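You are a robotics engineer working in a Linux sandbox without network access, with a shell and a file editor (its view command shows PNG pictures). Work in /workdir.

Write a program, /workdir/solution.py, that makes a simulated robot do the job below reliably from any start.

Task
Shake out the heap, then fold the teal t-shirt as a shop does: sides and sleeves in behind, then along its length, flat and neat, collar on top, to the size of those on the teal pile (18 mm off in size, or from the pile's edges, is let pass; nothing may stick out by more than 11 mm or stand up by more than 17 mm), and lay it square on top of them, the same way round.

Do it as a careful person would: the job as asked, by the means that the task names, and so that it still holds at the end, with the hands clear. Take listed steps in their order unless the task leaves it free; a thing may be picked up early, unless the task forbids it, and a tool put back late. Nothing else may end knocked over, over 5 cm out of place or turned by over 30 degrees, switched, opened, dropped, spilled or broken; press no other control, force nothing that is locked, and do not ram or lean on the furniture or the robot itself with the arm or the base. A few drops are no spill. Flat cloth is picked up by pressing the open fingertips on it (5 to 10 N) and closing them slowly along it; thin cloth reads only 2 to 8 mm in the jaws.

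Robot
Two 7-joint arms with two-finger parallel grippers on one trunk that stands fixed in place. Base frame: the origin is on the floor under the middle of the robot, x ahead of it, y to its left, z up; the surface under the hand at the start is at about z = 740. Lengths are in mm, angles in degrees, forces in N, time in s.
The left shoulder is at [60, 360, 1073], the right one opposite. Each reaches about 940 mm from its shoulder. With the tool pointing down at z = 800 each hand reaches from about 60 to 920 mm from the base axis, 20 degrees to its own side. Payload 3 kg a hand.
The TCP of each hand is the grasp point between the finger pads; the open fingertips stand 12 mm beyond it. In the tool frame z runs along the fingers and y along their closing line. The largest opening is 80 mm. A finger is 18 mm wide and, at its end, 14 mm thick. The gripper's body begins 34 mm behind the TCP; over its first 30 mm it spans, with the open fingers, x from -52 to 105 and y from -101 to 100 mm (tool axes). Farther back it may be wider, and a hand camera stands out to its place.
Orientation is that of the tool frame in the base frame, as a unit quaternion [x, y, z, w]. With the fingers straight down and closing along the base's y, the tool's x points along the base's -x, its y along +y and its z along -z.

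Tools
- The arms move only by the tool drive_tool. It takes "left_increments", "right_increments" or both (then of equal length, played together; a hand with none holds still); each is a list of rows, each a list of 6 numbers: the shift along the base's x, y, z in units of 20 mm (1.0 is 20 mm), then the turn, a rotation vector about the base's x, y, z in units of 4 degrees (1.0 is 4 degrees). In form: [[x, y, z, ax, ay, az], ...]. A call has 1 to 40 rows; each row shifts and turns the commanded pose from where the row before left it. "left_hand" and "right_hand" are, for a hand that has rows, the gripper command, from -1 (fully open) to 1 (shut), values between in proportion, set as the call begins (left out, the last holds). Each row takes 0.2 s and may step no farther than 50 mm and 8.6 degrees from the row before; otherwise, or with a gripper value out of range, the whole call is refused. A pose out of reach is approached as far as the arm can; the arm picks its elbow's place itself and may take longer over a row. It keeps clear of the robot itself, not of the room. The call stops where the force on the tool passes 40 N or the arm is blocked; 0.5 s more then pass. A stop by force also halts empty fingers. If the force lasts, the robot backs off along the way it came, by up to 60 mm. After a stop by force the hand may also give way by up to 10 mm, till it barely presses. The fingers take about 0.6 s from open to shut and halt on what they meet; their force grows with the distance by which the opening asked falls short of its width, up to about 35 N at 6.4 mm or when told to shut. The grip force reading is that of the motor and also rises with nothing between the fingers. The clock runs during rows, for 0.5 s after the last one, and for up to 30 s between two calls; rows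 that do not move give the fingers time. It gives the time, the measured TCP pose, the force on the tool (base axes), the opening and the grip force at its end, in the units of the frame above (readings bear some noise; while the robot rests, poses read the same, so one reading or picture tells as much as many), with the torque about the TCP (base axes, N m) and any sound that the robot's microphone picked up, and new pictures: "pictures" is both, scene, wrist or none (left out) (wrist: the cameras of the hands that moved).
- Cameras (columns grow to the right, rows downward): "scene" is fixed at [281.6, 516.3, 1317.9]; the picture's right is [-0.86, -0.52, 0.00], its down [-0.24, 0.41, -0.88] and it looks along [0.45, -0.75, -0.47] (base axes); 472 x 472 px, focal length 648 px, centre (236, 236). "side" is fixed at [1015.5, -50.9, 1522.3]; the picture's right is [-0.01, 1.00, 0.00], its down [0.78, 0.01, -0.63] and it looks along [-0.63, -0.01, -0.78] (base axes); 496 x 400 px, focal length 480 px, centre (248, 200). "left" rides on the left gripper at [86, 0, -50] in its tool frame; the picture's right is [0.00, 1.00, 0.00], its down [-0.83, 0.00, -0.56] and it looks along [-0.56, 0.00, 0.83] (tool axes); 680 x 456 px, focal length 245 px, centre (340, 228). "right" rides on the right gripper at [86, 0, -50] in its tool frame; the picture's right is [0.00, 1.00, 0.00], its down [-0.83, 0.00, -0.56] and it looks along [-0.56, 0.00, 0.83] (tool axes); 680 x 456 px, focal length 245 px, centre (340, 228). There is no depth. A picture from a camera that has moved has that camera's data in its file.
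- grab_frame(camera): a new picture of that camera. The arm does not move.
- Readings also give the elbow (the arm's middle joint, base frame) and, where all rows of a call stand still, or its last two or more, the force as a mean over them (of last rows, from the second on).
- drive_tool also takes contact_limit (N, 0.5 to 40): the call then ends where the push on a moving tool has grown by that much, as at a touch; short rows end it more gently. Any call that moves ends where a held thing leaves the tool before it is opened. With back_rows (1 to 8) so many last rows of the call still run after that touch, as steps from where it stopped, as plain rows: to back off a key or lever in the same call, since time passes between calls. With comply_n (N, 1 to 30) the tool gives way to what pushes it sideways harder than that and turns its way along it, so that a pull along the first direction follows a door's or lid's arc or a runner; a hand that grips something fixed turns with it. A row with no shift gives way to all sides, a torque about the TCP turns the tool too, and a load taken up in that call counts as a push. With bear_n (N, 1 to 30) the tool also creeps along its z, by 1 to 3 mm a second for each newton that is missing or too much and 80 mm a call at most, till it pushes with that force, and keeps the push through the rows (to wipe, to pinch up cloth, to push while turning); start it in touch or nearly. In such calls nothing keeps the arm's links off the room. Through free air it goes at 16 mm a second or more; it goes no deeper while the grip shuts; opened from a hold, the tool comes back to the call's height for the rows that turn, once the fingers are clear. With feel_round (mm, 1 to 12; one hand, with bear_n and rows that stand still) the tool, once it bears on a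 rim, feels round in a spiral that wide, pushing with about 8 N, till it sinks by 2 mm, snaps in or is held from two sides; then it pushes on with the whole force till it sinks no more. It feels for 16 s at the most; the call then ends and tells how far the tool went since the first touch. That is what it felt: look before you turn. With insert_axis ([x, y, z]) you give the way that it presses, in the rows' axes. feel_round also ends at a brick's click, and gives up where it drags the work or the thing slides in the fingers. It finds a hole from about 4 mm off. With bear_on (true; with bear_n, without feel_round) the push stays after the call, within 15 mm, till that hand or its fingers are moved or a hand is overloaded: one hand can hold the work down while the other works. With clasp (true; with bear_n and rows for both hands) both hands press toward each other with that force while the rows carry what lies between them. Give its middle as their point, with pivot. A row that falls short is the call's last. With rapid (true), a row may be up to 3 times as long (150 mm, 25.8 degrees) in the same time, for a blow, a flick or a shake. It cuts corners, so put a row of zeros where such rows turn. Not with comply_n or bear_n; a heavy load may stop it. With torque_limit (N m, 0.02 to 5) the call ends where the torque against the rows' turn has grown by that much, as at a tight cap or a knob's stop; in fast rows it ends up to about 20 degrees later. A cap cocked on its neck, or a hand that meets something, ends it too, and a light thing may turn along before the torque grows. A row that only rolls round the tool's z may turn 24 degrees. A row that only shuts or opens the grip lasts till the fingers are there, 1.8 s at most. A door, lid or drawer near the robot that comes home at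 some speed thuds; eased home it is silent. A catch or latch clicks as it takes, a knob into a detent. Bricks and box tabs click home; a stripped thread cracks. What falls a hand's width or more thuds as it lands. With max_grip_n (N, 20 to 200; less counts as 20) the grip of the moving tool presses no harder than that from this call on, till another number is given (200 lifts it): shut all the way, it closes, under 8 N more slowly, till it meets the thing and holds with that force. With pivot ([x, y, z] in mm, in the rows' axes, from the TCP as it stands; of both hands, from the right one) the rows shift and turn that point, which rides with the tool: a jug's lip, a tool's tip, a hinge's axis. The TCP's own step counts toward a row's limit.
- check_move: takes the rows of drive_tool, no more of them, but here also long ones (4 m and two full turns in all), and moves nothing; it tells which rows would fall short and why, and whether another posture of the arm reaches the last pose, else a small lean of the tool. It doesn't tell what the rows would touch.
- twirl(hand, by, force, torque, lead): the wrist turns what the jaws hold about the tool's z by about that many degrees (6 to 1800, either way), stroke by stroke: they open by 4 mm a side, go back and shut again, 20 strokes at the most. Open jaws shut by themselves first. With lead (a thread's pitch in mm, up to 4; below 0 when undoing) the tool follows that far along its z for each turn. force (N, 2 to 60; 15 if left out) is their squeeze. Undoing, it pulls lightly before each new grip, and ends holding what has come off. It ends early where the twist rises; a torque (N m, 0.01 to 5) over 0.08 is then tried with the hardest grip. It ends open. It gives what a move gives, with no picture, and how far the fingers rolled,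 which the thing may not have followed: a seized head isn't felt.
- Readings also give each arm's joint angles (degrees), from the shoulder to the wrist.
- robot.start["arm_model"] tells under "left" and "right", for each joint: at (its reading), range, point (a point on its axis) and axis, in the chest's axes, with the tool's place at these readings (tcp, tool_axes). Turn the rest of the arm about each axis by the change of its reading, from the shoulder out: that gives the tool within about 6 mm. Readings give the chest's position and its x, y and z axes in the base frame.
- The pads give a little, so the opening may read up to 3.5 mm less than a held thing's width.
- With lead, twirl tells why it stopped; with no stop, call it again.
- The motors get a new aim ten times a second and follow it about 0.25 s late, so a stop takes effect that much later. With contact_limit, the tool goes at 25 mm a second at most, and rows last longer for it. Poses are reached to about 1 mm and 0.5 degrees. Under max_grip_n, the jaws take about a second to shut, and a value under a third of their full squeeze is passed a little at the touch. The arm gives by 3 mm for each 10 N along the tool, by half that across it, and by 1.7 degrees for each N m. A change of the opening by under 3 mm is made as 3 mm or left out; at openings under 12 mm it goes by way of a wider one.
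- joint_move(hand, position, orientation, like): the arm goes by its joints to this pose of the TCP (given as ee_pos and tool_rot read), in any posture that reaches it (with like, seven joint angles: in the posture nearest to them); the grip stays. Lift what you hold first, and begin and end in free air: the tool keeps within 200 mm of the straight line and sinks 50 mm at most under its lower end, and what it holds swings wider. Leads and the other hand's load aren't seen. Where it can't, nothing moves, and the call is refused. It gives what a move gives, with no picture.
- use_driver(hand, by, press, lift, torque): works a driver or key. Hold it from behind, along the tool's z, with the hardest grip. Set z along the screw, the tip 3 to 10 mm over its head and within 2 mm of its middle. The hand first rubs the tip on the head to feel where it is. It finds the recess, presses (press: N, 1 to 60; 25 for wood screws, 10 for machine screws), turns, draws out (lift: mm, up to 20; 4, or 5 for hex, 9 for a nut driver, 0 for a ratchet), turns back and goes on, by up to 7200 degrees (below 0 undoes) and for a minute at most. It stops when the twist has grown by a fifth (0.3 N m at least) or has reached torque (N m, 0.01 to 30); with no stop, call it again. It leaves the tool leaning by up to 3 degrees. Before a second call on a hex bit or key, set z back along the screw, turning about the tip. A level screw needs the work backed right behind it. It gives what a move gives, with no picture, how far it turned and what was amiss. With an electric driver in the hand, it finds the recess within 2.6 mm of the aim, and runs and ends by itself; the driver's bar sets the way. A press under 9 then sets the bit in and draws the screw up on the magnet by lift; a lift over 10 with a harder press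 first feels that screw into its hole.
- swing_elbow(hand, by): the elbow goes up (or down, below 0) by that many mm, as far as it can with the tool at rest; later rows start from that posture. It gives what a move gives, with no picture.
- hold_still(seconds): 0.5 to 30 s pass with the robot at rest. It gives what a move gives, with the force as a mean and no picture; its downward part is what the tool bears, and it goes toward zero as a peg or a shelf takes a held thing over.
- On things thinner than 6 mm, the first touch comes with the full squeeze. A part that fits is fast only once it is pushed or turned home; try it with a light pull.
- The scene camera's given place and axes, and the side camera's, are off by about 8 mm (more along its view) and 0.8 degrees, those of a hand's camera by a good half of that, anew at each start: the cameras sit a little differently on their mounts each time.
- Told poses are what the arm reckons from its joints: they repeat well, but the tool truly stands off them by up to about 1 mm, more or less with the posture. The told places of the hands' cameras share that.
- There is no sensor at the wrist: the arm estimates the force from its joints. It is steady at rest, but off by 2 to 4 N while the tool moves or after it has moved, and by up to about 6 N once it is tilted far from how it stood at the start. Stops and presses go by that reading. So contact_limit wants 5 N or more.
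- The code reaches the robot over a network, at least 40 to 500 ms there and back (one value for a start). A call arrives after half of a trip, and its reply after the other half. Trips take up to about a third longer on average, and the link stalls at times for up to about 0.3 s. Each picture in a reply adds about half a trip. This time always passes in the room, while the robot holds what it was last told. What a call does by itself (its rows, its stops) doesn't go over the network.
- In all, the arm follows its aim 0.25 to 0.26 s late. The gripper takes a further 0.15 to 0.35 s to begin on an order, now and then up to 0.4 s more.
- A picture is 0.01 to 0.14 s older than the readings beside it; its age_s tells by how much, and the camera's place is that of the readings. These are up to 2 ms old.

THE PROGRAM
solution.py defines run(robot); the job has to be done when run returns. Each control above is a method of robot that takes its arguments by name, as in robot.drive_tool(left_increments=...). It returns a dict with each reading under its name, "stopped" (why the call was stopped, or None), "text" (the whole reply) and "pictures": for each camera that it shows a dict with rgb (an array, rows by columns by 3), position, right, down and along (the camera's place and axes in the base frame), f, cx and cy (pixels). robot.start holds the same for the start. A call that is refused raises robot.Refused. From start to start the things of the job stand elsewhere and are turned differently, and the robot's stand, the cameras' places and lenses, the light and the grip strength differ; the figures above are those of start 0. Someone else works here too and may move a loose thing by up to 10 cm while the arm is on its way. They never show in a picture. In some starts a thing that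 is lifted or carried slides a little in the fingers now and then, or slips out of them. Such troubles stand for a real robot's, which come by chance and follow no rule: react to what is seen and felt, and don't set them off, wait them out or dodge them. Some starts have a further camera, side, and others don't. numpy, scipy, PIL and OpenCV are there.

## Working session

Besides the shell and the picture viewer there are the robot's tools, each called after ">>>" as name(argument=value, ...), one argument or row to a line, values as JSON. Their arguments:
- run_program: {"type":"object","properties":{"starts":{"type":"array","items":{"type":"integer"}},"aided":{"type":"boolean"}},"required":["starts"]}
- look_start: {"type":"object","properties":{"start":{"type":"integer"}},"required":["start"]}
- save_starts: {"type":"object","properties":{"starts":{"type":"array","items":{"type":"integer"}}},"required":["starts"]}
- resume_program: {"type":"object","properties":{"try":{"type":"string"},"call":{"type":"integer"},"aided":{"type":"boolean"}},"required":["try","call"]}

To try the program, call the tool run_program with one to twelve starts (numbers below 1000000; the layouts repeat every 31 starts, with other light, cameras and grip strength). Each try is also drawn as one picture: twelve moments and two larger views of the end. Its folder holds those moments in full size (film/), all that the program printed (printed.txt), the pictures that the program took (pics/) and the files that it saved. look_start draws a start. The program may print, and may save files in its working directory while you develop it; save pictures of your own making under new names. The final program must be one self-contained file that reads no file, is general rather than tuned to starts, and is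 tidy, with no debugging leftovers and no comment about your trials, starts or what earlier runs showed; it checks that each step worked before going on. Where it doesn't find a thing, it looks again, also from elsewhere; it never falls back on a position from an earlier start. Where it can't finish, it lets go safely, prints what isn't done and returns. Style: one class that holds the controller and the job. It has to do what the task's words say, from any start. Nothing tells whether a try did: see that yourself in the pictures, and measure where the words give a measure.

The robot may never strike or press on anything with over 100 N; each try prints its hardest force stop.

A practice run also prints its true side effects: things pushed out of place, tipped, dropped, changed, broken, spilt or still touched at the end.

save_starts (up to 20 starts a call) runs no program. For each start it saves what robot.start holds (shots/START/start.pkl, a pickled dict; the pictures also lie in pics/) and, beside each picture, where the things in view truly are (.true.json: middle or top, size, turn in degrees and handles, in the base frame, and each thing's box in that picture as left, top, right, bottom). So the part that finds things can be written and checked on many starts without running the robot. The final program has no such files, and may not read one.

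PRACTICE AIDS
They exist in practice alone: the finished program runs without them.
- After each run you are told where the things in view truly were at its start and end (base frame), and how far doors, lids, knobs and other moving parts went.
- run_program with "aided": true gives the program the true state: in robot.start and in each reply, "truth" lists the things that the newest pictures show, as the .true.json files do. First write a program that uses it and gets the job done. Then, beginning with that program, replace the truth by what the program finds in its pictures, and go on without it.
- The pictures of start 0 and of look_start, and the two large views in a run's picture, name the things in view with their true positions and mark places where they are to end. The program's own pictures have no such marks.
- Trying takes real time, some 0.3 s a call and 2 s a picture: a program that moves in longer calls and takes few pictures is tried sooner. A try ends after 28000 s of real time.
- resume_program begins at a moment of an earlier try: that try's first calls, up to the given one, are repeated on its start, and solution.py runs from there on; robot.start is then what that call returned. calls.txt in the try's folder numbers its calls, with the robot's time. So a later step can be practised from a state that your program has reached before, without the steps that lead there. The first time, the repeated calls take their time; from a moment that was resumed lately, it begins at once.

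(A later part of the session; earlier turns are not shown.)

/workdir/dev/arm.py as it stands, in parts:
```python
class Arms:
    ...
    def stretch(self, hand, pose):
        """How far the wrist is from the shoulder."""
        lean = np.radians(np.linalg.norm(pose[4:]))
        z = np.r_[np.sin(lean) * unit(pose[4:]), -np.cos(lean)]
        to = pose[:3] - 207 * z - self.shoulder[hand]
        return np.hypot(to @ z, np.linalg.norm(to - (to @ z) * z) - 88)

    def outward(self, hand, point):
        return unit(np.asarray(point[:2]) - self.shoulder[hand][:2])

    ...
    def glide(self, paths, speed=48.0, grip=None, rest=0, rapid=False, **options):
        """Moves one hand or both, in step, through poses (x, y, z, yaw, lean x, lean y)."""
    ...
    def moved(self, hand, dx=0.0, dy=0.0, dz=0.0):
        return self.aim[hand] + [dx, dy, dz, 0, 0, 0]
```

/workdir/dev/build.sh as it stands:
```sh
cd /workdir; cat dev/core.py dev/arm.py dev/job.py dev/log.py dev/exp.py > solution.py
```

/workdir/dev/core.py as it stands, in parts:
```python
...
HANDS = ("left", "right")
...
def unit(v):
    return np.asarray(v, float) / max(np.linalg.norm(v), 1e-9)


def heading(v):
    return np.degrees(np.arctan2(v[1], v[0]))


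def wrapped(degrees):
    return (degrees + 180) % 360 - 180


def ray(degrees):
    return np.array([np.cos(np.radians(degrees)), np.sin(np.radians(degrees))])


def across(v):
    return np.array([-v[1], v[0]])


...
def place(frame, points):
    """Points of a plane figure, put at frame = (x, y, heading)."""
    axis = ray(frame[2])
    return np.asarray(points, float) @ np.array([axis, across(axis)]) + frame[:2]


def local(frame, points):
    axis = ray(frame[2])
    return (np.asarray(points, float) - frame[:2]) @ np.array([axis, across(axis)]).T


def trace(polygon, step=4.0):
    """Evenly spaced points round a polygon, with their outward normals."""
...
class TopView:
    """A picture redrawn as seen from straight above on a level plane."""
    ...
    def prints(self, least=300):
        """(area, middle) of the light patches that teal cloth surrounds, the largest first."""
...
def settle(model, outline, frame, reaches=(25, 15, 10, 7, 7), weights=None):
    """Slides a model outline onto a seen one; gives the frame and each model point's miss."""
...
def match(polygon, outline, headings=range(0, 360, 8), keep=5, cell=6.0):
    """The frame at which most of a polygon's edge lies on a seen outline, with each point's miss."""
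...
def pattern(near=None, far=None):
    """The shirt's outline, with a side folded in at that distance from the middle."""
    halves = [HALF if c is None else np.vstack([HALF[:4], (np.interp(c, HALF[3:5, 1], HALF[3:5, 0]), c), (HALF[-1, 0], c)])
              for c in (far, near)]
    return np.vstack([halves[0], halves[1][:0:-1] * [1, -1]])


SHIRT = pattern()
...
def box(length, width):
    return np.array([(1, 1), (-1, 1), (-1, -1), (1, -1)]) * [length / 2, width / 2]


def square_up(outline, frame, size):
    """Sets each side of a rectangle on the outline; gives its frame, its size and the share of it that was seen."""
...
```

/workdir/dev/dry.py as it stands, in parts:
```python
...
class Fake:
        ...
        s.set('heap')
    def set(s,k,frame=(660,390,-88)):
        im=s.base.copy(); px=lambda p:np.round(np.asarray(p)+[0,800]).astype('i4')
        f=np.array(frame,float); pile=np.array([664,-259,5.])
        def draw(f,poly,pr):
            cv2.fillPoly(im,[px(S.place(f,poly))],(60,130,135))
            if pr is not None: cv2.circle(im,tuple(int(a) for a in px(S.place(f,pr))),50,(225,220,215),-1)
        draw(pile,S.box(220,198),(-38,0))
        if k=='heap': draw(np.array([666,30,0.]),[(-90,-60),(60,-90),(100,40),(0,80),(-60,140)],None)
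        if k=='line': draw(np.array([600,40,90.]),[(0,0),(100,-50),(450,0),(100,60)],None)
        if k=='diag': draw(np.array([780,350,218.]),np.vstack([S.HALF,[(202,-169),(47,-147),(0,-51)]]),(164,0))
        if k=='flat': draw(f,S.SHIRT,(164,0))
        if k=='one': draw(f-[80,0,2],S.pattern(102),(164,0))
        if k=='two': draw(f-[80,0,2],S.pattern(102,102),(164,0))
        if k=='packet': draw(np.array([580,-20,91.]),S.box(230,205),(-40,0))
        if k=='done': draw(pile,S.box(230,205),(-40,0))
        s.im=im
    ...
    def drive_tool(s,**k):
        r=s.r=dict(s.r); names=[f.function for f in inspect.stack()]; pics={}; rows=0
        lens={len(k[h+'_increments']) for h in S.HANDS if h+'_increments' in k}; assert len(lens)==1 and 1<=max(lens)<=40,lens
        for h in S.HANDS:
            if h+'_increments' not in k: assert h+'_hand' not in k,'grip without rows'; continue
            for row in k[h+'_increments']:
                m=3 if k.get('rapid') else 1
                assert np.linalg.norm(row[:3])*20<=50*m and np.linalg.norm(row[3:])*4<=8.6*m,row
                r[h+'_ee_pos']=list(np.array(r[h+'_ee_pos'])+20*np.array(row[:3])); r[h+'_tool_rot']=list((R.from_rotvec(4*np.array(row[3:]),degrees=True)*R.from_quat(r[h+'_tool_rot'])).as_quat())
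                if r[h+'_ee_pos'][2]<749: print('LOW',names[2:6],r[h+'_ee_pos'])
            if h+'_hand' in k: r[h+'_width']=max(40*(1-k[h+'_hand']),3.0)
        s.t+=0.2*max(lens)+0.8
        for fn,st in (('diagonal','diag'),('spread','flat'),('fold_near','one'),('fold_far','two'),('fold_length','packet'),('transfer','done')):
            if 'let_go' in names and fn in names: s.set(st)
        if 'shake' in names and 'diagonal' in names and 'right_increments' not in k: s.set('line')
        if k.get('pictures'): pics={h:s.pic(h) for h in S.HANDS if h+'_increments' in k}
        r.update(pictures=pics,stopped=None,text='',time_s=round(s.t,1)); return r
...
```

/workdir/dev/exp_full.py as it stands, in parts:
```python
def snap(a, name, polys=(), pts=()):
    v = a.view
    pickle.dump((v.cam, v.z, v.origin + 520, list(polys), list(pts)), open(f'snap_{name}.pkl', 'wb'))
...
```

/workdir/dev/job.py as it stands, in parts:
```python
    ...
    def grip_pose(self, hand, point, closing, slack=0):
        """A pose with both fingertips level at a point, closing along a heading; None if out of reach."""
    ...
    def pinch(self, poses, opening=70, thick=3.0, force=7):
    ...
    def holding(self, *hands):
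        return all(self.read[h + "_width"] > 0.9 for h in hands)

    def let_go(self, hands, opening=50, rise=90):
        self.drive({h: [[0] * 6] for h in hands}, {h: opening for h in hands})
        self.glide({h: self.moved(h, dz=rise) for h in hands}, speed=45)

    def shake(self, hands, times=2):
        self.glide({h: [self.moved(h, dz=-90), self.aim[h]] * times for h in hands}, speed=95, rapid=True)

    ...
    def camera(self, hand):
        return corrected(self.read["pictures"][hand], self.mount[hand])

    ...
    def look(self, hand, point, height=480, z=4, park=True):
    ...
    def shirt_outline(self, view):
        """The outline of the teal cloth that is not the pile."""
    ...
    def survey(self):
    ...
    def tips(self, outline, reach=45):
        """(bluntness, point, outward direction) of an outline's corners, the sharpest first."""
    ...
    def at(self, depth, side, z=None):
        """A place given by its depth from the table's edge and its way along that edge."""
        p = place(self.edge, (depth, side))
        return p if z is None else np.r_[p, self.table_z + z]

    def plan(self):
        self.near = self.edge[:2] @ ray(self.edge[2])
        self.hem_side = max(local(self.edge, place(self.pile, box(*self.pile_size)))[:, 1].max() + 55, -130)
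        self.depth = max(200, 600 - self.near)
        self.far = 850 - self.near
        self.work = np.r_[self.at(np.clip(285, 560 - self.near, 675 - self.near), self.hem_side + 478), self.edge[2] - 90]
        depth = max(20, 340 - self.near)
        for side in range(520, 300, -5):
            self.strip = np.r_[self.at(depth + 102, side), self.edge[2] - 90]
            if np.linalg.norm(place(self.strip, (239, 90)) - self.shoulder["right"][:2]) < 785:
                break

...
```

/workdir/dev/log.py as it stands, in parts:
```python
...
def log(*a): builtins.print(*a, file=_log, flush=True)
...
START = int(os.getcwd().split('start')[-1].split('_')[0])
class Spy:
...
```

View /tmp/m1.png

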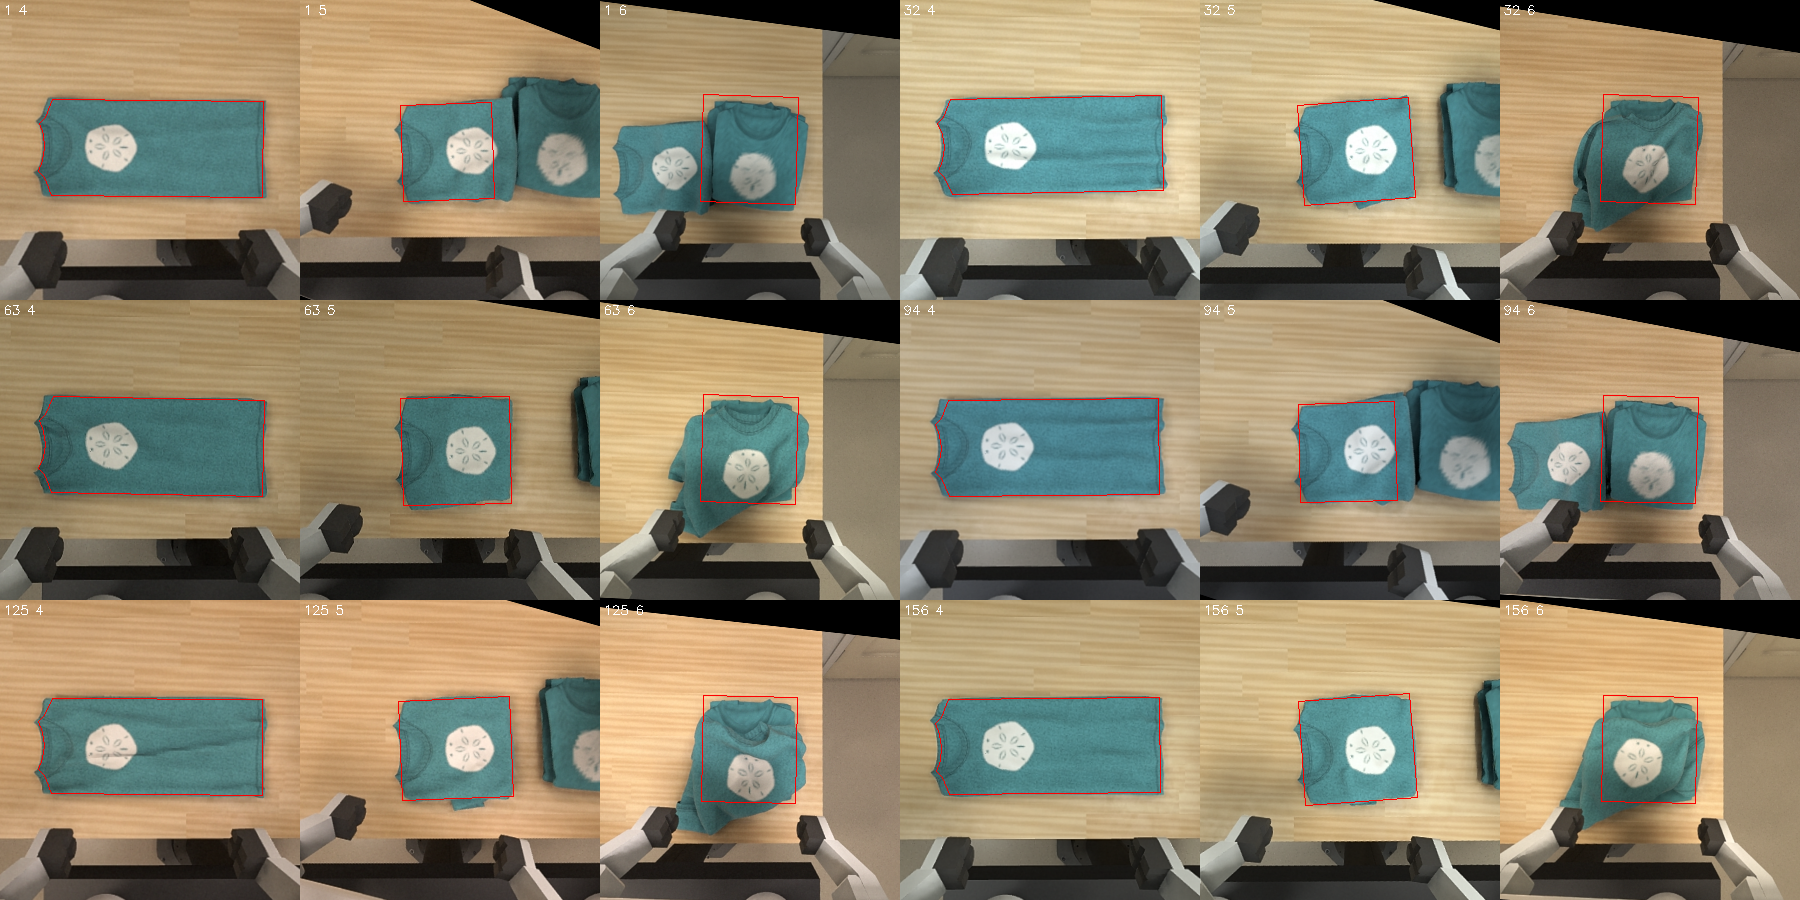

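View /tmp/m2.png

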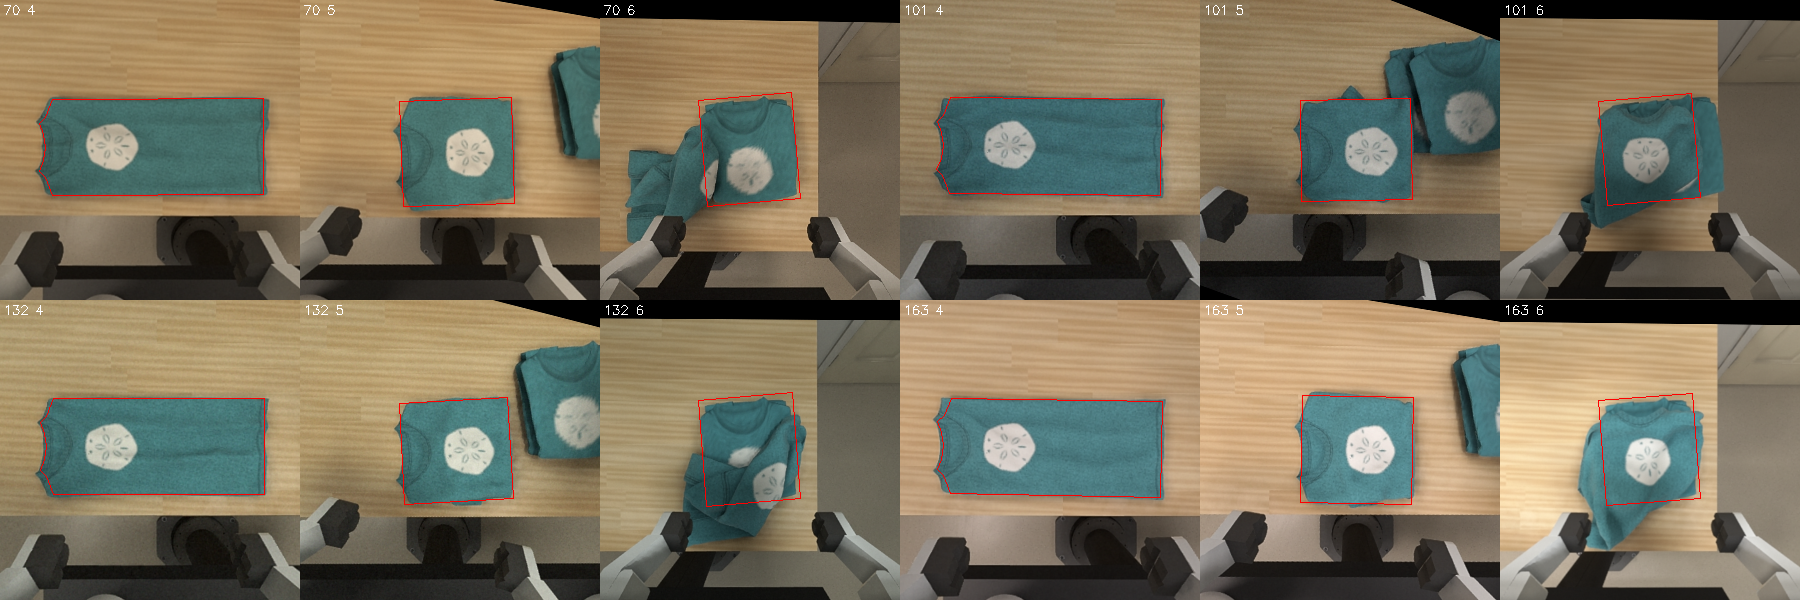

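```bash
cd /workdir && for s in 32 63 125 156 163 132; do echo == $s; grep -A200 'fold_length' runs/013_start$s/log.txt | sed -n '1,60p' | grep -E 'pinch/pinch_across r1 |packet|   C|   T|!' | cut -c1-220; done
```

```text
== 32
#57 pinch/pinch_across r1 t=156.1 (2.8/22) r:[543, 265, 756] F[-1, 1, 8] w4.6
#62 look/see_packet r10 t=167.5 (2.8/5) l:[382, 0, 1051] F[-1, -1, 0] w80.2 r:[469, -400, 1016] F[0, 1, 0] w80.2
      C [341, 68, 750] [358, -145, 760] [565, -131, 765] [543, 79, 751] [213, 207]
      T [383, -102, 741] [510, -92, 741] [408, -12, 748] [471, -9, 741] n [442, 88, 742] 0.29 785.0 
packet 0.9627710760759733 [451.19603604 -32.13476218  94.18605196] [237.42470922 213.79479226]
#65 pinch/pinch_across r1 t=178.2 (5.8/39) l:[354, 30, 758] F[1, -1, 6] w3.4
#69 pinch/pinch_across r1 t=187.8 (3.0/23) r:[539, 44, 757] F[0, 0, 6] w4.6
     ! right hand out of reach, approached as far as the arm can: row 7 (row 7: the arm would meet the robot's body; short by 15.0 mm and 7.0 degrees)
      C [395, -384, 793] [556, -432, 788] [542, -202, 747] [310, -136, 760] [168, 230]
      T [351, -204, 741] [487, -198, 741] [440, -342, 783] [396, -156, 773] n [552, -335, 783] 0.31 824.0 
== 63
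#57 pinch/pinch_across r1 t=146.9 (5.7/47) r:[539, 260, 757] F[0, 2, 6] w6.4
#62 look/see_packet r9 t=158.0 (2.7/3) l:[370, 69, 1051] F[1, 2, -1] w79.8 r:[468, -400, 1017] F[1, 2, 0] w80.0
      C [316, 136, 755] [338, -69, 749] [541, -72, 764] [557, 145, 749] [206, 203]
      T [376, -2, 741] [495, -6, 741] [435, 85, 753] [438, 73, 744] n [434, 158, 742] 0.3 782.0 
packet 0.9324465658304248 [441.23285255  42.40366363  91.15453401] [232.17929437 229.4856048 ]
#65 pinch/pinch_across r1 t=168.2 (5.8/38) l:[332, 112, 757] F[1, -1, 7] w3.4
#69 pinch/pinch_across r1 t=177.4 (3.2/19) r:[542, 117, 757] F[0, 2, 6] w4.2
     ! right hand out of reach, approached as far as the arm can: row 7 (row 7: the arm would meet the robot's body; short by 13.0 mm and 6.0 degrees)
      C [292, -128, 753] [403, -434, 763] [546, -438, 788] [542, -196, 787] [325, 143]
      T [330, -197, 741] [463, -189, 742] [432, -401, 782] [423, -128, 745] n [553, -326, 783] 0.37 818.0 
== 125
#58 pinch/pinch_across r1 t=159.5 (5.9/46) r:[539, 262, 756] F[0, -1, 7] w6.7
#63 look/see_packet r10 t=171.9 (3.0/3) l:[373, 1, 1052] F[0, 0, -1] w79.9 r:[470, -401, 1017] F[2, 1, -1] w79.9
      C [342, 76, 753] [341, -142, 764] [554, -139, 768] [545, 80, 753] [218, 213]
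      T [372, -85, 741] [500, -75, 741] [411, -10, 752] [434, -10, 751] n [443, 89, 742] 0.3 784.0 
packet 0.9308120776985456 [447.54816965 -32.46708132  92.12421067] [235.73951775 212.9889233 ]
#66 pinch/pinch_across r1 t=180.2 (3.4/26) l:[355, 24, 757] F[2, 1, 8] w6.7
#70 pinch/pinch_across r1 t=190.6 (3.9/35) r:[536, 30, 758] F[-2, -2, 7] w3.8
     ! stopped in row 8 (left hand): the arm was blocked (arm near the other arm); the commanded pose is now the measured one
     ! right hand out of reach, approached as far as the arm can: row 7 (row 7: the arm would meet the robot's body; short by 8.0 mm and 5.0 degrees)
      C [397, -430, 799] [530, -417, 786] [545, -224, 797] [294, -144, 743] [133, 193]
      T [339, -204, 741] [479, -187, 743] [406, -338, 791] [449, -298, 793] n [508, -302, 783] 0.3 828.0 
== 156
     ! right hand out of reach, approached as far as the arm can: row 9 (row 9: the arm would meet the other arm; short by 9.0 mm and 0.0 degrees)
#59 pinch/pinch_across r1 t=134.6 (2.8/24) r:[538, 270, 757] F[0, -1, 6] w4.8
#64 look/see_packet r9 t=144.7 (2.5/3) l:[376, 73, 1052] F[1, 0, 0] w79.9 r:[470, -399, 1019] F[2, -1, 1] w79.9
      C [338, 148, 748] [355, -68, 766] [549, -55, 773] [550, 160, 753] [216, 194]
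      T [384, 13, 742] [502, 10, 741] [458, 82, 741] [450, 68, 752] n [441, 167, 742] 0.29 783.0 
packet 0.9744266981041891 [450.95636652  45.88932647  94.19765544] [239.10895009 222.02326188]
#67 pinch/pinch_across r1 t=154.3 (5.6/46) l:[350, 96, 762] F[0, 0, 7] w3.7
#71 pinch/pinch_across r1 t=162.6 (3.2/24) r:[546, 112, 757] F[0, -1, 6] w2.7
     ! right hand out of reach, approached as far as the arm can: row 7 (row 7: the arm would meet the robot's body; short by 13.0 mm and 6.0 degrees)
      C [307, -101, 754] [381, -433, 750] [535, -432, 784] [475, -163, 752] [340, 154]
      T [344, -154, 742] [465, -191, 742] [396, -419, 746] [399, -248, 790] n [495, -333, 783] 0.32 821.0 
== 163
     ! right hand out of reach, approached as far as the arm can: row 9 (row 9: the arm would meet the other arm; short by 9.0 mm and 0.0 degrees)
#58 pinch/pinch_across r1 t=139.1 (2.6/19) r:[534, 264, 755] F[1, 0, 8] w4.6
#63 look/see_packet r9 t=148.9 (2.4/2) l:[368, 70, 1052] F[-1, 1, -1] w80.1 r:[470, -400, 1017] F[1, 0, 1] w79.6
      C [341, -71, 756] [538, -64, 767] [567, 144, 742] [334, 149, 752] [197, 210]
      T [379, 8, 741] [491, 8, 741] [435, 95, 747] [427, 74, 747] n [437, 164, 742] 0.3 782.0 
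packet 0.8934424821132506 [440.78251178  42.29277544  88.93837009] [236.79821226 229.10774578]
#66 pinch/pinch_across r1 t=158.4 (5.6/42) l:[339, 103, 758] F[-1, 0, 6] w3.7
#70 pinch/pinch_across r1 t=168.8 (5.6/42) r:[549, 100, 757] F[2, 0, 8] w6.2
      C [445, -344, 792] [628, -393, 779] [603, -168, 780] [316, -138, 751] [189, 226]
      T [369, -194, 741] [491, -158, 742] [514, -331, 782] [459, -149, 741] n [588, -266, 783] 0.34 823.0 
== 132
#57 pinch/pinch_across r1 t=141.9 (5.7/41) r:[539, 259, 757] F[0, 1, 6] w7.2
#62 look/see_packet r10 t=154.2 (3.4/4) l:[375, -3, 1051] F[-2, 1, -2] w79.8 r:[470, -400, 1017] F[0, 0, 0] w79.8
      C [330, 60, 743] [343, -148, 750] [547, -140, 775] [547, 67, 754] [208, 204]
      T [387, -89, 741] [496, -97, 741] [414, -9, 759] [460, -13, 742] n [438, 82, 742] 0.29 782.0 
packet 0.9859760663674779 [444.60615233 -35.56505604  93.31245346] [231.94982321 216.58265838]
#65 pinch/pinch_across r1 t=161.2 (2.6/17) l:[348, 21, 757] F[0, 0, 6] w0.0
#69 pinch/pinch_across r1 t=170.5 (3.6/24) r:[534, 32, 758] F[1, 1, 6] w3.6
      C [320, -125, 755] [488, -382, 796] [617, -384, 800] [540, -151, 763] [307, 129]
      T [379, -149, 741] [478, -163, 741] [482, -313, 800] [448, -155, 760] n [531, -363, 783] 0.28 828.0 
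```

View /workdir/runs/013_start63/film.png

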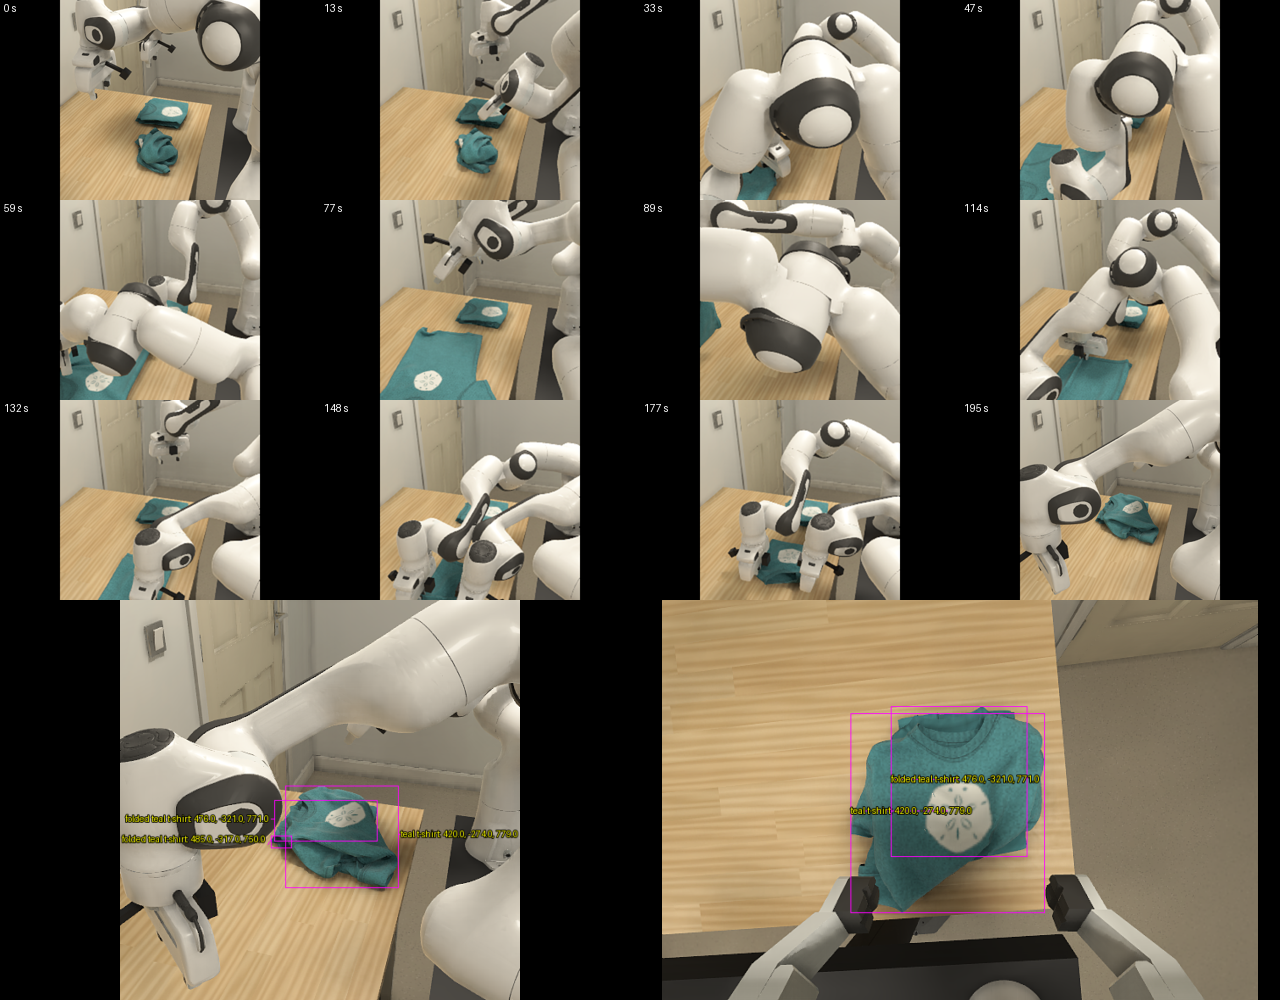

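```bash
cd /workdir && cp dev/job.py dev/job_013.py && python3 - <<'EOF'
src=open('dev/job.py').read()
head=src[:src.index("    def plan(self):")]
new='''    def plan(self, top, skew=0):
        self.top, self.bottom = top, HANDS[top == "left"]
        self.s = s = 1 if top == "left" else -1
        self.near = self.edge[:2] @ ray(self.edge[2])
        self.right_end = max(local(self.edge, place(self.pile, box(*self.pile_size)))[:, 1].max() + 55, -130)
        self.depth = max(200, 600 - self.near)
        self.far = 850 - self.near
        collar = self.right_end + 478 * (s > 0)
        self.work = np.r_[self.at(np.clip(285, 560 - self.near, 675 - self.near), collar), self.edge[2] - 90 * s]
        depth = max(20, 340 - self.near) + 102
        self.strip = np.r_[self.at(depth, collar + 40 + 2 * skew), self.edge[2] - 90 * s - skew]

    def diagonal(self, middle):
        first, second, s = self.top, self.bottom, self.s
        outline = self.shirt_outline(self.look(first, middle, 330, z=10))
        for _, tip, way in self.tips(outline):
            pose = self.grip_pose(first, tip - 22 * way, heading(way) + 90, 30)
            if pose is not None:
                break
        self.pinch({first: pose}, 80)
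        yaw = self.aim[first][3]
        line = max(self.depth - 50, 130)
        start = max(self.right_end + 110, 30) if s > 0 else self.right_end + 370
        self.glide({first: [self.moved(first, dz=150), np.r_[self.at(line, start + 50 * s, 560), yaw, 0, 0]]}, rapid=True, speed=70)
        self.shake([first], 1)
        self.glide({first: [np.r_[self.at(line, start, 490), yaw, 0, 0], np.r_[self.at(line, start + 490 * s, 60 if s > 0 else 100), yaw, 0, 0]]})
        outline = self.shirt_outline(self.look(second, self.at(line, start + 70 * s), 330, park=False))
        held = self.aim[first][:2]
        tip = outline[np.argmax(np.linalg.norm(outline - held, axis=1))]
        way = unit(tip - outline[np.linalg.norm(outline - tip, axis=1) < 45].mean(0))
        self.pinch({second: self.grip_pose(second, tip - 18 * way, heading(way) + 90, 45)}, 64)
        span = min(np.linalg.norm(self.aim["left"][:2] - self.aim["right"][:2]) + 55, 490)
        sides = {"right": self.right_end + 10, "left": self.right_end + 10 + span}
        end = max(self.depth - 150, 50)

        def pose(h, depth, z, slack=0):
            return np.r_[self.at(depth, sides[h] - (slack if h == "left" else 0), z), self.aim[h][3], 0, 0]

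        self.glide({h: [self.moved(h, dz=90), pose(h, line + 50, 440)] for h in HANDS}, rapid=True, speed=60)
        self.shake(HANDS)
        self.glide({h: [pose(h, min(end + 370, self.far), 350), pose(h, end + 30, 40), pose(h, end, 22, 15)] for h in HANDS})
        self.let_go([first], 70)

    def see_shirt(self, shape=SHIRT, point=None, height=520, park=True, hand="left"):
        view = self.look(hand, place(self.work, (240, 0)) if point is None else point, height, park=park)
        self.outline = self.shirt_outline(view)
        self.shape = shape
        self.frame, self.miss = match(shape, self.outline)
        self.face_up = any(cv2.pointPolygonTest(self.outline.astype("f4"), tuple(p), False) > 0 for _, p in view.prints())
        return np.mean(self.miss < 10)

    def spot(self, point, within=130):
        """Where a point of the pattern lies, going by the part of the outline round it; also the heading there."""
        model = trace(self.shape)
        weights = np.exp(-(np.linalg.norm(model[0] - point, axis=1) / within) ** 2) + 0.004
        frame = settle(model, self.outline, self.frame, (30, 20, 12, 8, 8), weights)[0]
        return place(frame, point), frame[2]

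    def lay(self, ends, way, height, base, tension=0, shakes=0, lead=0):
        """Lifts what the hands hold, and lays it down in a direction until they stand at their ends (x, y, yaw)."""
        middle = np.mean([end[:2] for end in ends.values()], axis=0)

        def pose(h, back, z, pull):
            p = ends[h][:2] + unit(ends[h][:2] - middle) * pull / 2
            return np.r_[p - back * way, base + z, ends[h][2], 0, 0]

        run = height - 8 + lead
        low = bool(self.aim[next(iter(ends))][2] < base + 100)
        self.glide({h: [self.moved(h, dz=25)] * low + [pose(h, run, height, tension)] for h in ends}, speed=(25, 48)[not low:], rest=0 if shakes else 3)
        if shakes:
            self.glide({h: self.moved(h, dz=30) for h in ends})
            self.shake(list(ends), shakes)
        self.glide({h: [pose(h, run * 0.4 + 8, height * 0.4 + 13, tension), pose(h, 22, 30, tension), pose(h, 14, 22, 0)] for h in ends}, speed=(42, 30, 14))

    def spread(self):
        side = np.sign(local(self.frame, self.aim[self.bottom][:2])[1])
        held = {self.top: np.array([60, side * 128]), self.bottom: np.array([462, side * 158])}
        self.pinch({self.top: self.grip_pose(self.top, self.spot(held[self.top])[0], self.frame[2] + 90, 90)}, 44)
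        flip = 1 if self.face_up else -1
        turn = wrapped(self.work[2] - self.frame[2])
        ends = {h: np.r_[place(self.work, held[h] * [1, flip]), self.aim[h][3] + turn] for h in HANDS}
        self.glide({h: self.moved(h, dz=120) for h in HANDS})
        self.lay(ends, side * flip * across(ray(self.work[2])), 420, self.table_z, 14, 2, 25)
        self.let_go(HANDS, 50)

    # ---- folding ----

    def folded(self, near=None, far=None):
        return pattern(near, far) if self.s > 0 else pattern(far, near)

    def fold_first(self, crease):
        held = {self.top: np.array([46, self.s * crease]), self.bottom: np.array([464, self.s * crease])}
        spots = {h: self.spot(held[h]) for h in HANDS}
        poses = {h: self.grip_pose(h, point, turn + 90, 20) for h, (point, turn) in spots.items()}
        self.pinch(poses, 44)
        ends = {h: np.r_[place(self.strip, held[h] * [1, -1]), poses[h][3] + wrapped(self.strip[2] - spots[h][1])] for h in HANDS}
        self.lay(ends, -self.s * across(ray(self.strip[2])), 385, self.table_z, 20, 1, 30)
        self.let_go(HANDS, 34, 70)

    def side_line(self, v, first=60, last=450):
        """The frame of the straight line through a folded side."""
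        p = local(self.frame, trace(self.outline, 3.0)[0])
        p = p[(abs(p[:, 1] - v) < 45) & (p[:, 0] > first) & (p[:, 0] < last)]
        slope, offset = np.polyfit(p[:, 0], p[:, 1], 1)
        return np.r_[place(self.frame, (0, offset)), self.frame[2] + np.degrees(np.arctan(slope))]

    def fold_second(self, crease, width, cuff=(130, 238), arch=0.8, short=16):
        s = self.s
        line = self.side_line(-s * crease)
        points = {h: self.spot((u, s * v), 70)[0] for h, (u, v) in ((self.top, cuff), (self.bottom, (464, 148)))}
        way = -s * across(ray(line[2]))
        poses = {h: self.grip_pose(h, points[h], heading(way), 20) for h in HANDS}
        self.pinch(poses, 36)
        paths = {}
        for h in HANDS:
            flap = s * local(line, points[h])[1] - width
            travel = 2 * flap - short
            paths[h] = [np.r_[points[h] + part * travel * way, self.table_z + max(rise * arch * flap + 14, low), poses[h][3], 0, 0]
                        for part, rise, low in ((0.15, 0.35, 30), (0.5, 1, 45), (0.85, 0.4, 38), (1, 0, 28))]
        self.glide(paths, speed=26)
        self.let_go(HANDS, 34, 70)

    def pair(self, points, z):
        """Poses of both hands at two points close together, leaned so that the far forearm passes the near wrist."""
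        line = 90 + wrapped(heading(points["left"] - points["right"]) - 90)
        near, far = HANDS if line > 90 else HANDS[::-1]
        aside = across(self.outward(far, points[far])) * np.sign(line - 90)
        lack = max(195 - (points[near] - points[far]) @ aside, 0) / 3.5 * min(abs(line - 90) / 30, 1)
        leans = {near: -min(lack, 28) * aside, far: max(lack - 28, 0) * aside}
        return {h: np.r_[points[h], z, line - 180 * (h == "left"), leans[h]] for h in HANDS}

    def follow(self, steps, **options):
        return self.glide({h: [step[h] for step in steps] for h in HANDS}, **options)

    def touching(self, hand, point, yaw):
        """The pose in which both fingertips touch the table at a point, leaned as far as the reach asks."""
        way = ray(yaw + 180) * np.sign(ray(yaw + 180) @ self.outward(hand, point))
        for lean in range(33):
            sin, cos = np.sin(np.radians(lean)), np.cos(np.radians(lean))
            pose = np.r_[point - 12 * sin * way, self.table_z + 12 * cos + 6 * sin, yaw, lean * way]
            if self.stretch(hand, pose) < 712:
                break
        return pose

    def corners(self, frame, half):
        """Which hand takes which of two points, to either side of a frame's axis."""
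        points = place(frame, [(0, half), (0, -half)])
        return dict(zip(HANDS, points))

    def pinch_pair(self, points, opening, thick, force=7):
        """Pinches two points close together, the near one first."""
        poses = self.pair(points, self.table_z + thick + 40)
        near, far = HANDS if poses["right"][3] > 90 else HANDS[::-1]
        self.pinch({near: self.touching(near, points[near], poses[near][3])}, opening, thick, force)
        self.glide({near: [self.moved(near, dz=15), poses[near]]}, speed=25)
        self.pinch({far: self.touching(far, points[far], poses[far][3])}, opening, thick, force)
        self.glide({far: self.moved(far, dz=20)}, speed=25)
        return self.holding(*HANDS)

    def end_of(self, axis, sign):
        """How far the seen cloth's end lies along an axis: its straight part, or the line of the collar's tips."""
        p = local(axis, self.outline)
        u = sign * p[abs(p[:, 1]) < 80, 0]
        return sign * np.percentile(u[u > u.max() - 35], 90)

    def fold_length(self, side):
        """Takes the strip's right end over to its left end, which is first drawn to a place along the table."""
        s = self.s
        axis = (self.side_line(-102) + self.side_line(102)) / 2
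        axis[2] = self.edge[2] + 90 + wrapped(axis[2] - self.edge[2] + 90 * s)
        first, last = self.end_of(axis, -1), self.end_of(axis, 1)
        u = first + (52 if s < 0 else 26)
        p = local(axis, self.outline)
        v = p[abs(p[:, 0] - u - 15) < 10, 1]
        half, middle = (v.max() - v.min()) / 2 - 14, (v.max() + v.min()) / 2
        turn = axis[2] + 180 * (s > 0)

        def step(at, z):
            return self.pair(self.corners(np.r_[place(axis, (at, middle)), turn], half), self.table_z + z)

        self.pinch_pair(self.corners(np.r_[place(axis, (u, middle)), turn], half), 44, 8)
        drag = max(local(self.edge, place(axis, (last, 0)))[1] - side, 0)
        if drag > 0:
            self.follow([step(u + 60 - drag / 2, 120), step(u + 130 - drag, 205)], speed=35)
            self.follow([step(last - drag - 215, 205)], speed=35, rest=1, pictures="wrist")
            self.view = TopView(self.camera("right"), self.table_z + 5, place(axis, (last - drag - 100, 0)))
            self.outline = self.shirt_outline(self.view)
            last = self.end_of(axis, 1)
        else:
            self.follow([step(u + 40, 60), step(last - 225, 195)], speed=35)
        end = last - (54 if s < 0 else 61)
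        self.follow([step(end - 165, 195), step(end - 30, 62), step(end, 42)], speed=(35, 32, 16))
        self.let_go(HANDS, 44, 80)
        return np.r_[place(axis, (last - 110, 0)), axis[2]]

    def see_packet(self, guess):
        view = self.look("left", guess[:2], 400, z=14)
        self.outline = self.shirt_outline(view)
        self.packet, self.packet_size, share = square_up(self.outline, guess, (225, 205))
        return share

    def transfer(self, inset, opening, force, lean=20):
        p = local(self.packet, self.outline)
        tip, fold = self.end_of(self.packet, 1), -self.packet_size[0] / 2
        u = tip - inset
        v = p[abs(p[:, 0] - u + 15) < 10, 1]
        half, middle = (v.max() - v.min()) / 2 - 15, (v.max() + v.min()) / 2
        turn = wrapped(self.packet[2] + 180 * (self.s > 0))
        self.pinch_pair(self.corners(np.r_[place(self.packet, (u, middle)), turn], half), opening, 18, force)
        length = u - fold
        top = self.pile_z + length + 40
        swing = wrapped(self.pile[2] - turn)
        self.follow([self.pair(self.corners(np.r_[place(self.packet, (u - d, middle)), turn + swing * part], half), z)
                     for d, part, z in ((30, 0, self.table_z + 80), (length - 40, 0, self.table_z + length + 20), (length - 40, 0.3, top), (length - 40, 0.65, top), (length - 40, 1, top))], speed=45)

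        def laid(d, z, tilt):
            poses = self.pair(self.corners(np.r_[place(self.pile, (-116 + d, middle * self.s)), self.pile[2]], half), self.pile_z + z)
            return {h: p + np.r_[0, 0, 0, 0, tilt * ray(self.pile[2])] for h, p in poses.items()}

        self.follow([laid(10, length + 40, 0)], speed=48, rest=3, pictures="wrist")
        self.follow([laid(15, length + 6, 0), laid(length * 0.5, length * 0.5 + 20, lean), laid(length - 18, 44, lean)], speed=28)
        self.let_go(HANDS, 56, 80)
'''
open('dev/job.py','w').write(head+new)
EOF
cat > dev/exp.py <<'EOF'
def save(a, name):
    pickle.dump({k: v for k, v in a.__dict__.items() if k not in ('robot', 'view', 'read')}, open(f'state_{name}.pkl', 'wb')); log('STATE', name, a.robot.n)
def run(robot):
    a = Arms(Spy(robot)); k = START // 31
    m = a.survey()
    a.plan(*[('right', 18), ('left', 0)][k % 2]); log('pile', a.pile, a.pile_size, 'edge', a.edge, 'work', a.work, 'strip', a.strip)
    a.diagonal(m)
    q = a.see_shirt(point=a.at(a.depth, a.right_end + 240 + 40 * a.s), park=False, hand=a.top); log('fit', q, a.frame, a.face_up); snap(a, '1', [place(a.frame, SHIRT)])
    if q < 0.3: return
    a.spread()
    q = a.see_shirt(); log('fit', q, a.frame, a.face_up); snap(a, '2', [place(a.frame, SHIRT)], [a.spot((46, a.s * 102))[0], a.spot((464, a.s * 102))[0]])
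    if q < 0.35 or not a.face_up: return
    c = 102
    a.fold_first(c)
    mid = place(a.strip, (240, 0))
    q = a.see_shirt(a.folded(c), mid, 470); log('fit', q, a.frame); snap(a, '3', [place(a.frame, a.shape)]); save(a, '3')
    a.fold_second(c, 2 * c, arch=[0.8, 0.6, 0.95][k // 2])
    q = a.see_shirt(pattern(c, c), mid, 450); log('fit', q, a.frame); snap(a, '4', [place(a.frame, a.shape)]); save(a, '4')
    g = a.fold_length(max(a.right_end + 240, 130) + 60 * (a.s < 0)); snap(a, '4b')
    q = a.see_packet(g); log('packet', q, a.packet, a.packet_size); snap(a, '5', [place(a.packet, box(*a.packet_size))]); save(a, '5')
    a.transfer(*[(50, 56, 7), (36, 70, 7), (50, 56, 10)][k // 2])
    a.look('right', a.pile[:2], 380, z=60); snap(a, '6', [place(a.pile, box(*a.pile_size))])
EOF
python3 - <<'EOF'
s=open('/workdir/dev/dry.py').read()
s=s.replace("def set(s,k,frame=(660,390,-88)):","def set(s,k):\n        right=(n//31)%2==0; frame=(660,-90,88) if right else (660,390,-88)")
s=s.replace("draw(np.array([780,350,218.]),","draw(np.array([780,-50,142.] if right else [780,350,218.]),")
s=s.replace("S.pattern(102),","(S.pattern(None,102) if right else S.pattern(102)),")
s=s.replace("draw(np.array([580,-20,91.])","draw(np.array([580,40,91.])")
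s=s.replace("('fold_near','one'),('fold_far','two')","('fold_first','one'),('fold_second','two')")
s=s.replace("and 'right_increments' not in k:","and ('right_increments' not in k or 'left_increments' not in k):")
open('/workdir/dev/dry.py','w').write(s)
EOF
sh dev/build.sh && python3 dev/dry.py 0 && python3 dev/dry.py 31 && grep -A40 'STATE 4' /tmp/dry_start0/log.txt | cut -c1-150
```

```text
Traceback (most recent call last):
  File "/workdir/dev/dry.py", line 59, in <module>
    S.run(Fake())
    ~~~~~^^^^^^^^
  File "/workdir/solution.py", line 761, in run
    q = a.see_shirt(point=a.at(a.depth, a.right_end + 240 + 40 * a.s), park=False, hand=a.top); log('fit', q, a.frame, a.face_up); snap(a, '1', [place(a.frame, SHIRT)])
                                                                                                                                   ^^^^
NameError: name 'snap' is not defined
```

```bash
cd /workdir && cat >> dev/log.py <<'EOF'
def snap(a, name, polys=(), pts=()):
    v = a.view
    pickle.dump((v.cam, v.z, v.origin + 520, list(polys), list(pts)), open(f'snap_{name}.pkl', 'wb'))
EOF
grep -c "def snap" dev/log.py; sed -i 's/(-116 + d, middle \* self.s)/(-116 + d, -middle * self.s)/' dev/job.py; sh dev/build.sh && python3 dev/dry.py 0 && python3 dev/dry.py 31 && grep -A40 'STATE 3' /tmp/dry_start0/log.txt | cut -c1-150
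```

```text
1Traceback (most recent call last):
  File "/workdir/dev/dry.py", line 59, in <module>
    S.run(Fake())
    ~~~~~^^^^^^^^
  File "/workdir/solution.py", line 766, in run
    a.spread()
    ~~~~~~~~^^
  File "/workdir/solution.py", line 580, in spread
    self.pinch({self.top: self.grip_pose(self.top, self.spot(held[self.top])[0], self.frame[2] + 90, 90)}, 44)
    ~~~~~~~~~~^^^^^^^^^^^^^^^^^^^^^^^^^^^^^^^^^^^^^^^^^^^^^^^^^^^^^^^^^^^^^^^^^^^^^^^^^^^^^^^^^^^^^^^^^^^^^^^^
  File "/workdir/solution.py", line 406, in pinch
    paths = {h: [np.r_[self.aim[h][:2], max(self.aim[h][2], p[2] + 110), self.aim[h][3:]], p + 90 * up, p + (thick + 25) * up] for h, p in poses.items()}
                                                            ~^^^
TypeError: 'NoneType' object is not subscriptable
```

```bash
cd /workdir && sed -i 's/\[780,-50,142.\]/[700,-60,120.]/' dev/dry.py && python3 dev/dry.py 0 && python3 dev/dry.py 31 && grep -A48 'STATE 3' /tmp/dry_start0/log.txt | cut -c1-150
```

```text
Traceback (most recent call last):
  File "/workdir/dev/dry.py", line 59, in <module>
    S.run(Fake())
    ~~~~~^^^^^^^^
  File "/workdir/solution.py", line 773, in run
    a.fold_second(c, 2 * c, arch=[0.8, 0.6, 0.95][k // 2])
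    ~~~~~~~~~~~~~^^^^^^^^^^^^^^^^^^^^^^^^^^^^^^^^^^^^^^^^^
  File "/workdir/solution.py", line 615, in fold_second
    self.pinch(poses, 36)
    ~~~~~~~~~~^^^^^^^^^^^
  File "/workdir/solution.py", line 406, in pinch
    paths = {h: [np.r_[self.aim[h][:2], max(self.aim[h][2], p[2] + 110), self.aim[h][3:]], p + 90 * up, p + (thick + 25) * up] for h, p in poses.items()}
                                                            ~^^^
TypeError: 'NoneType' object is not subscriptable
```

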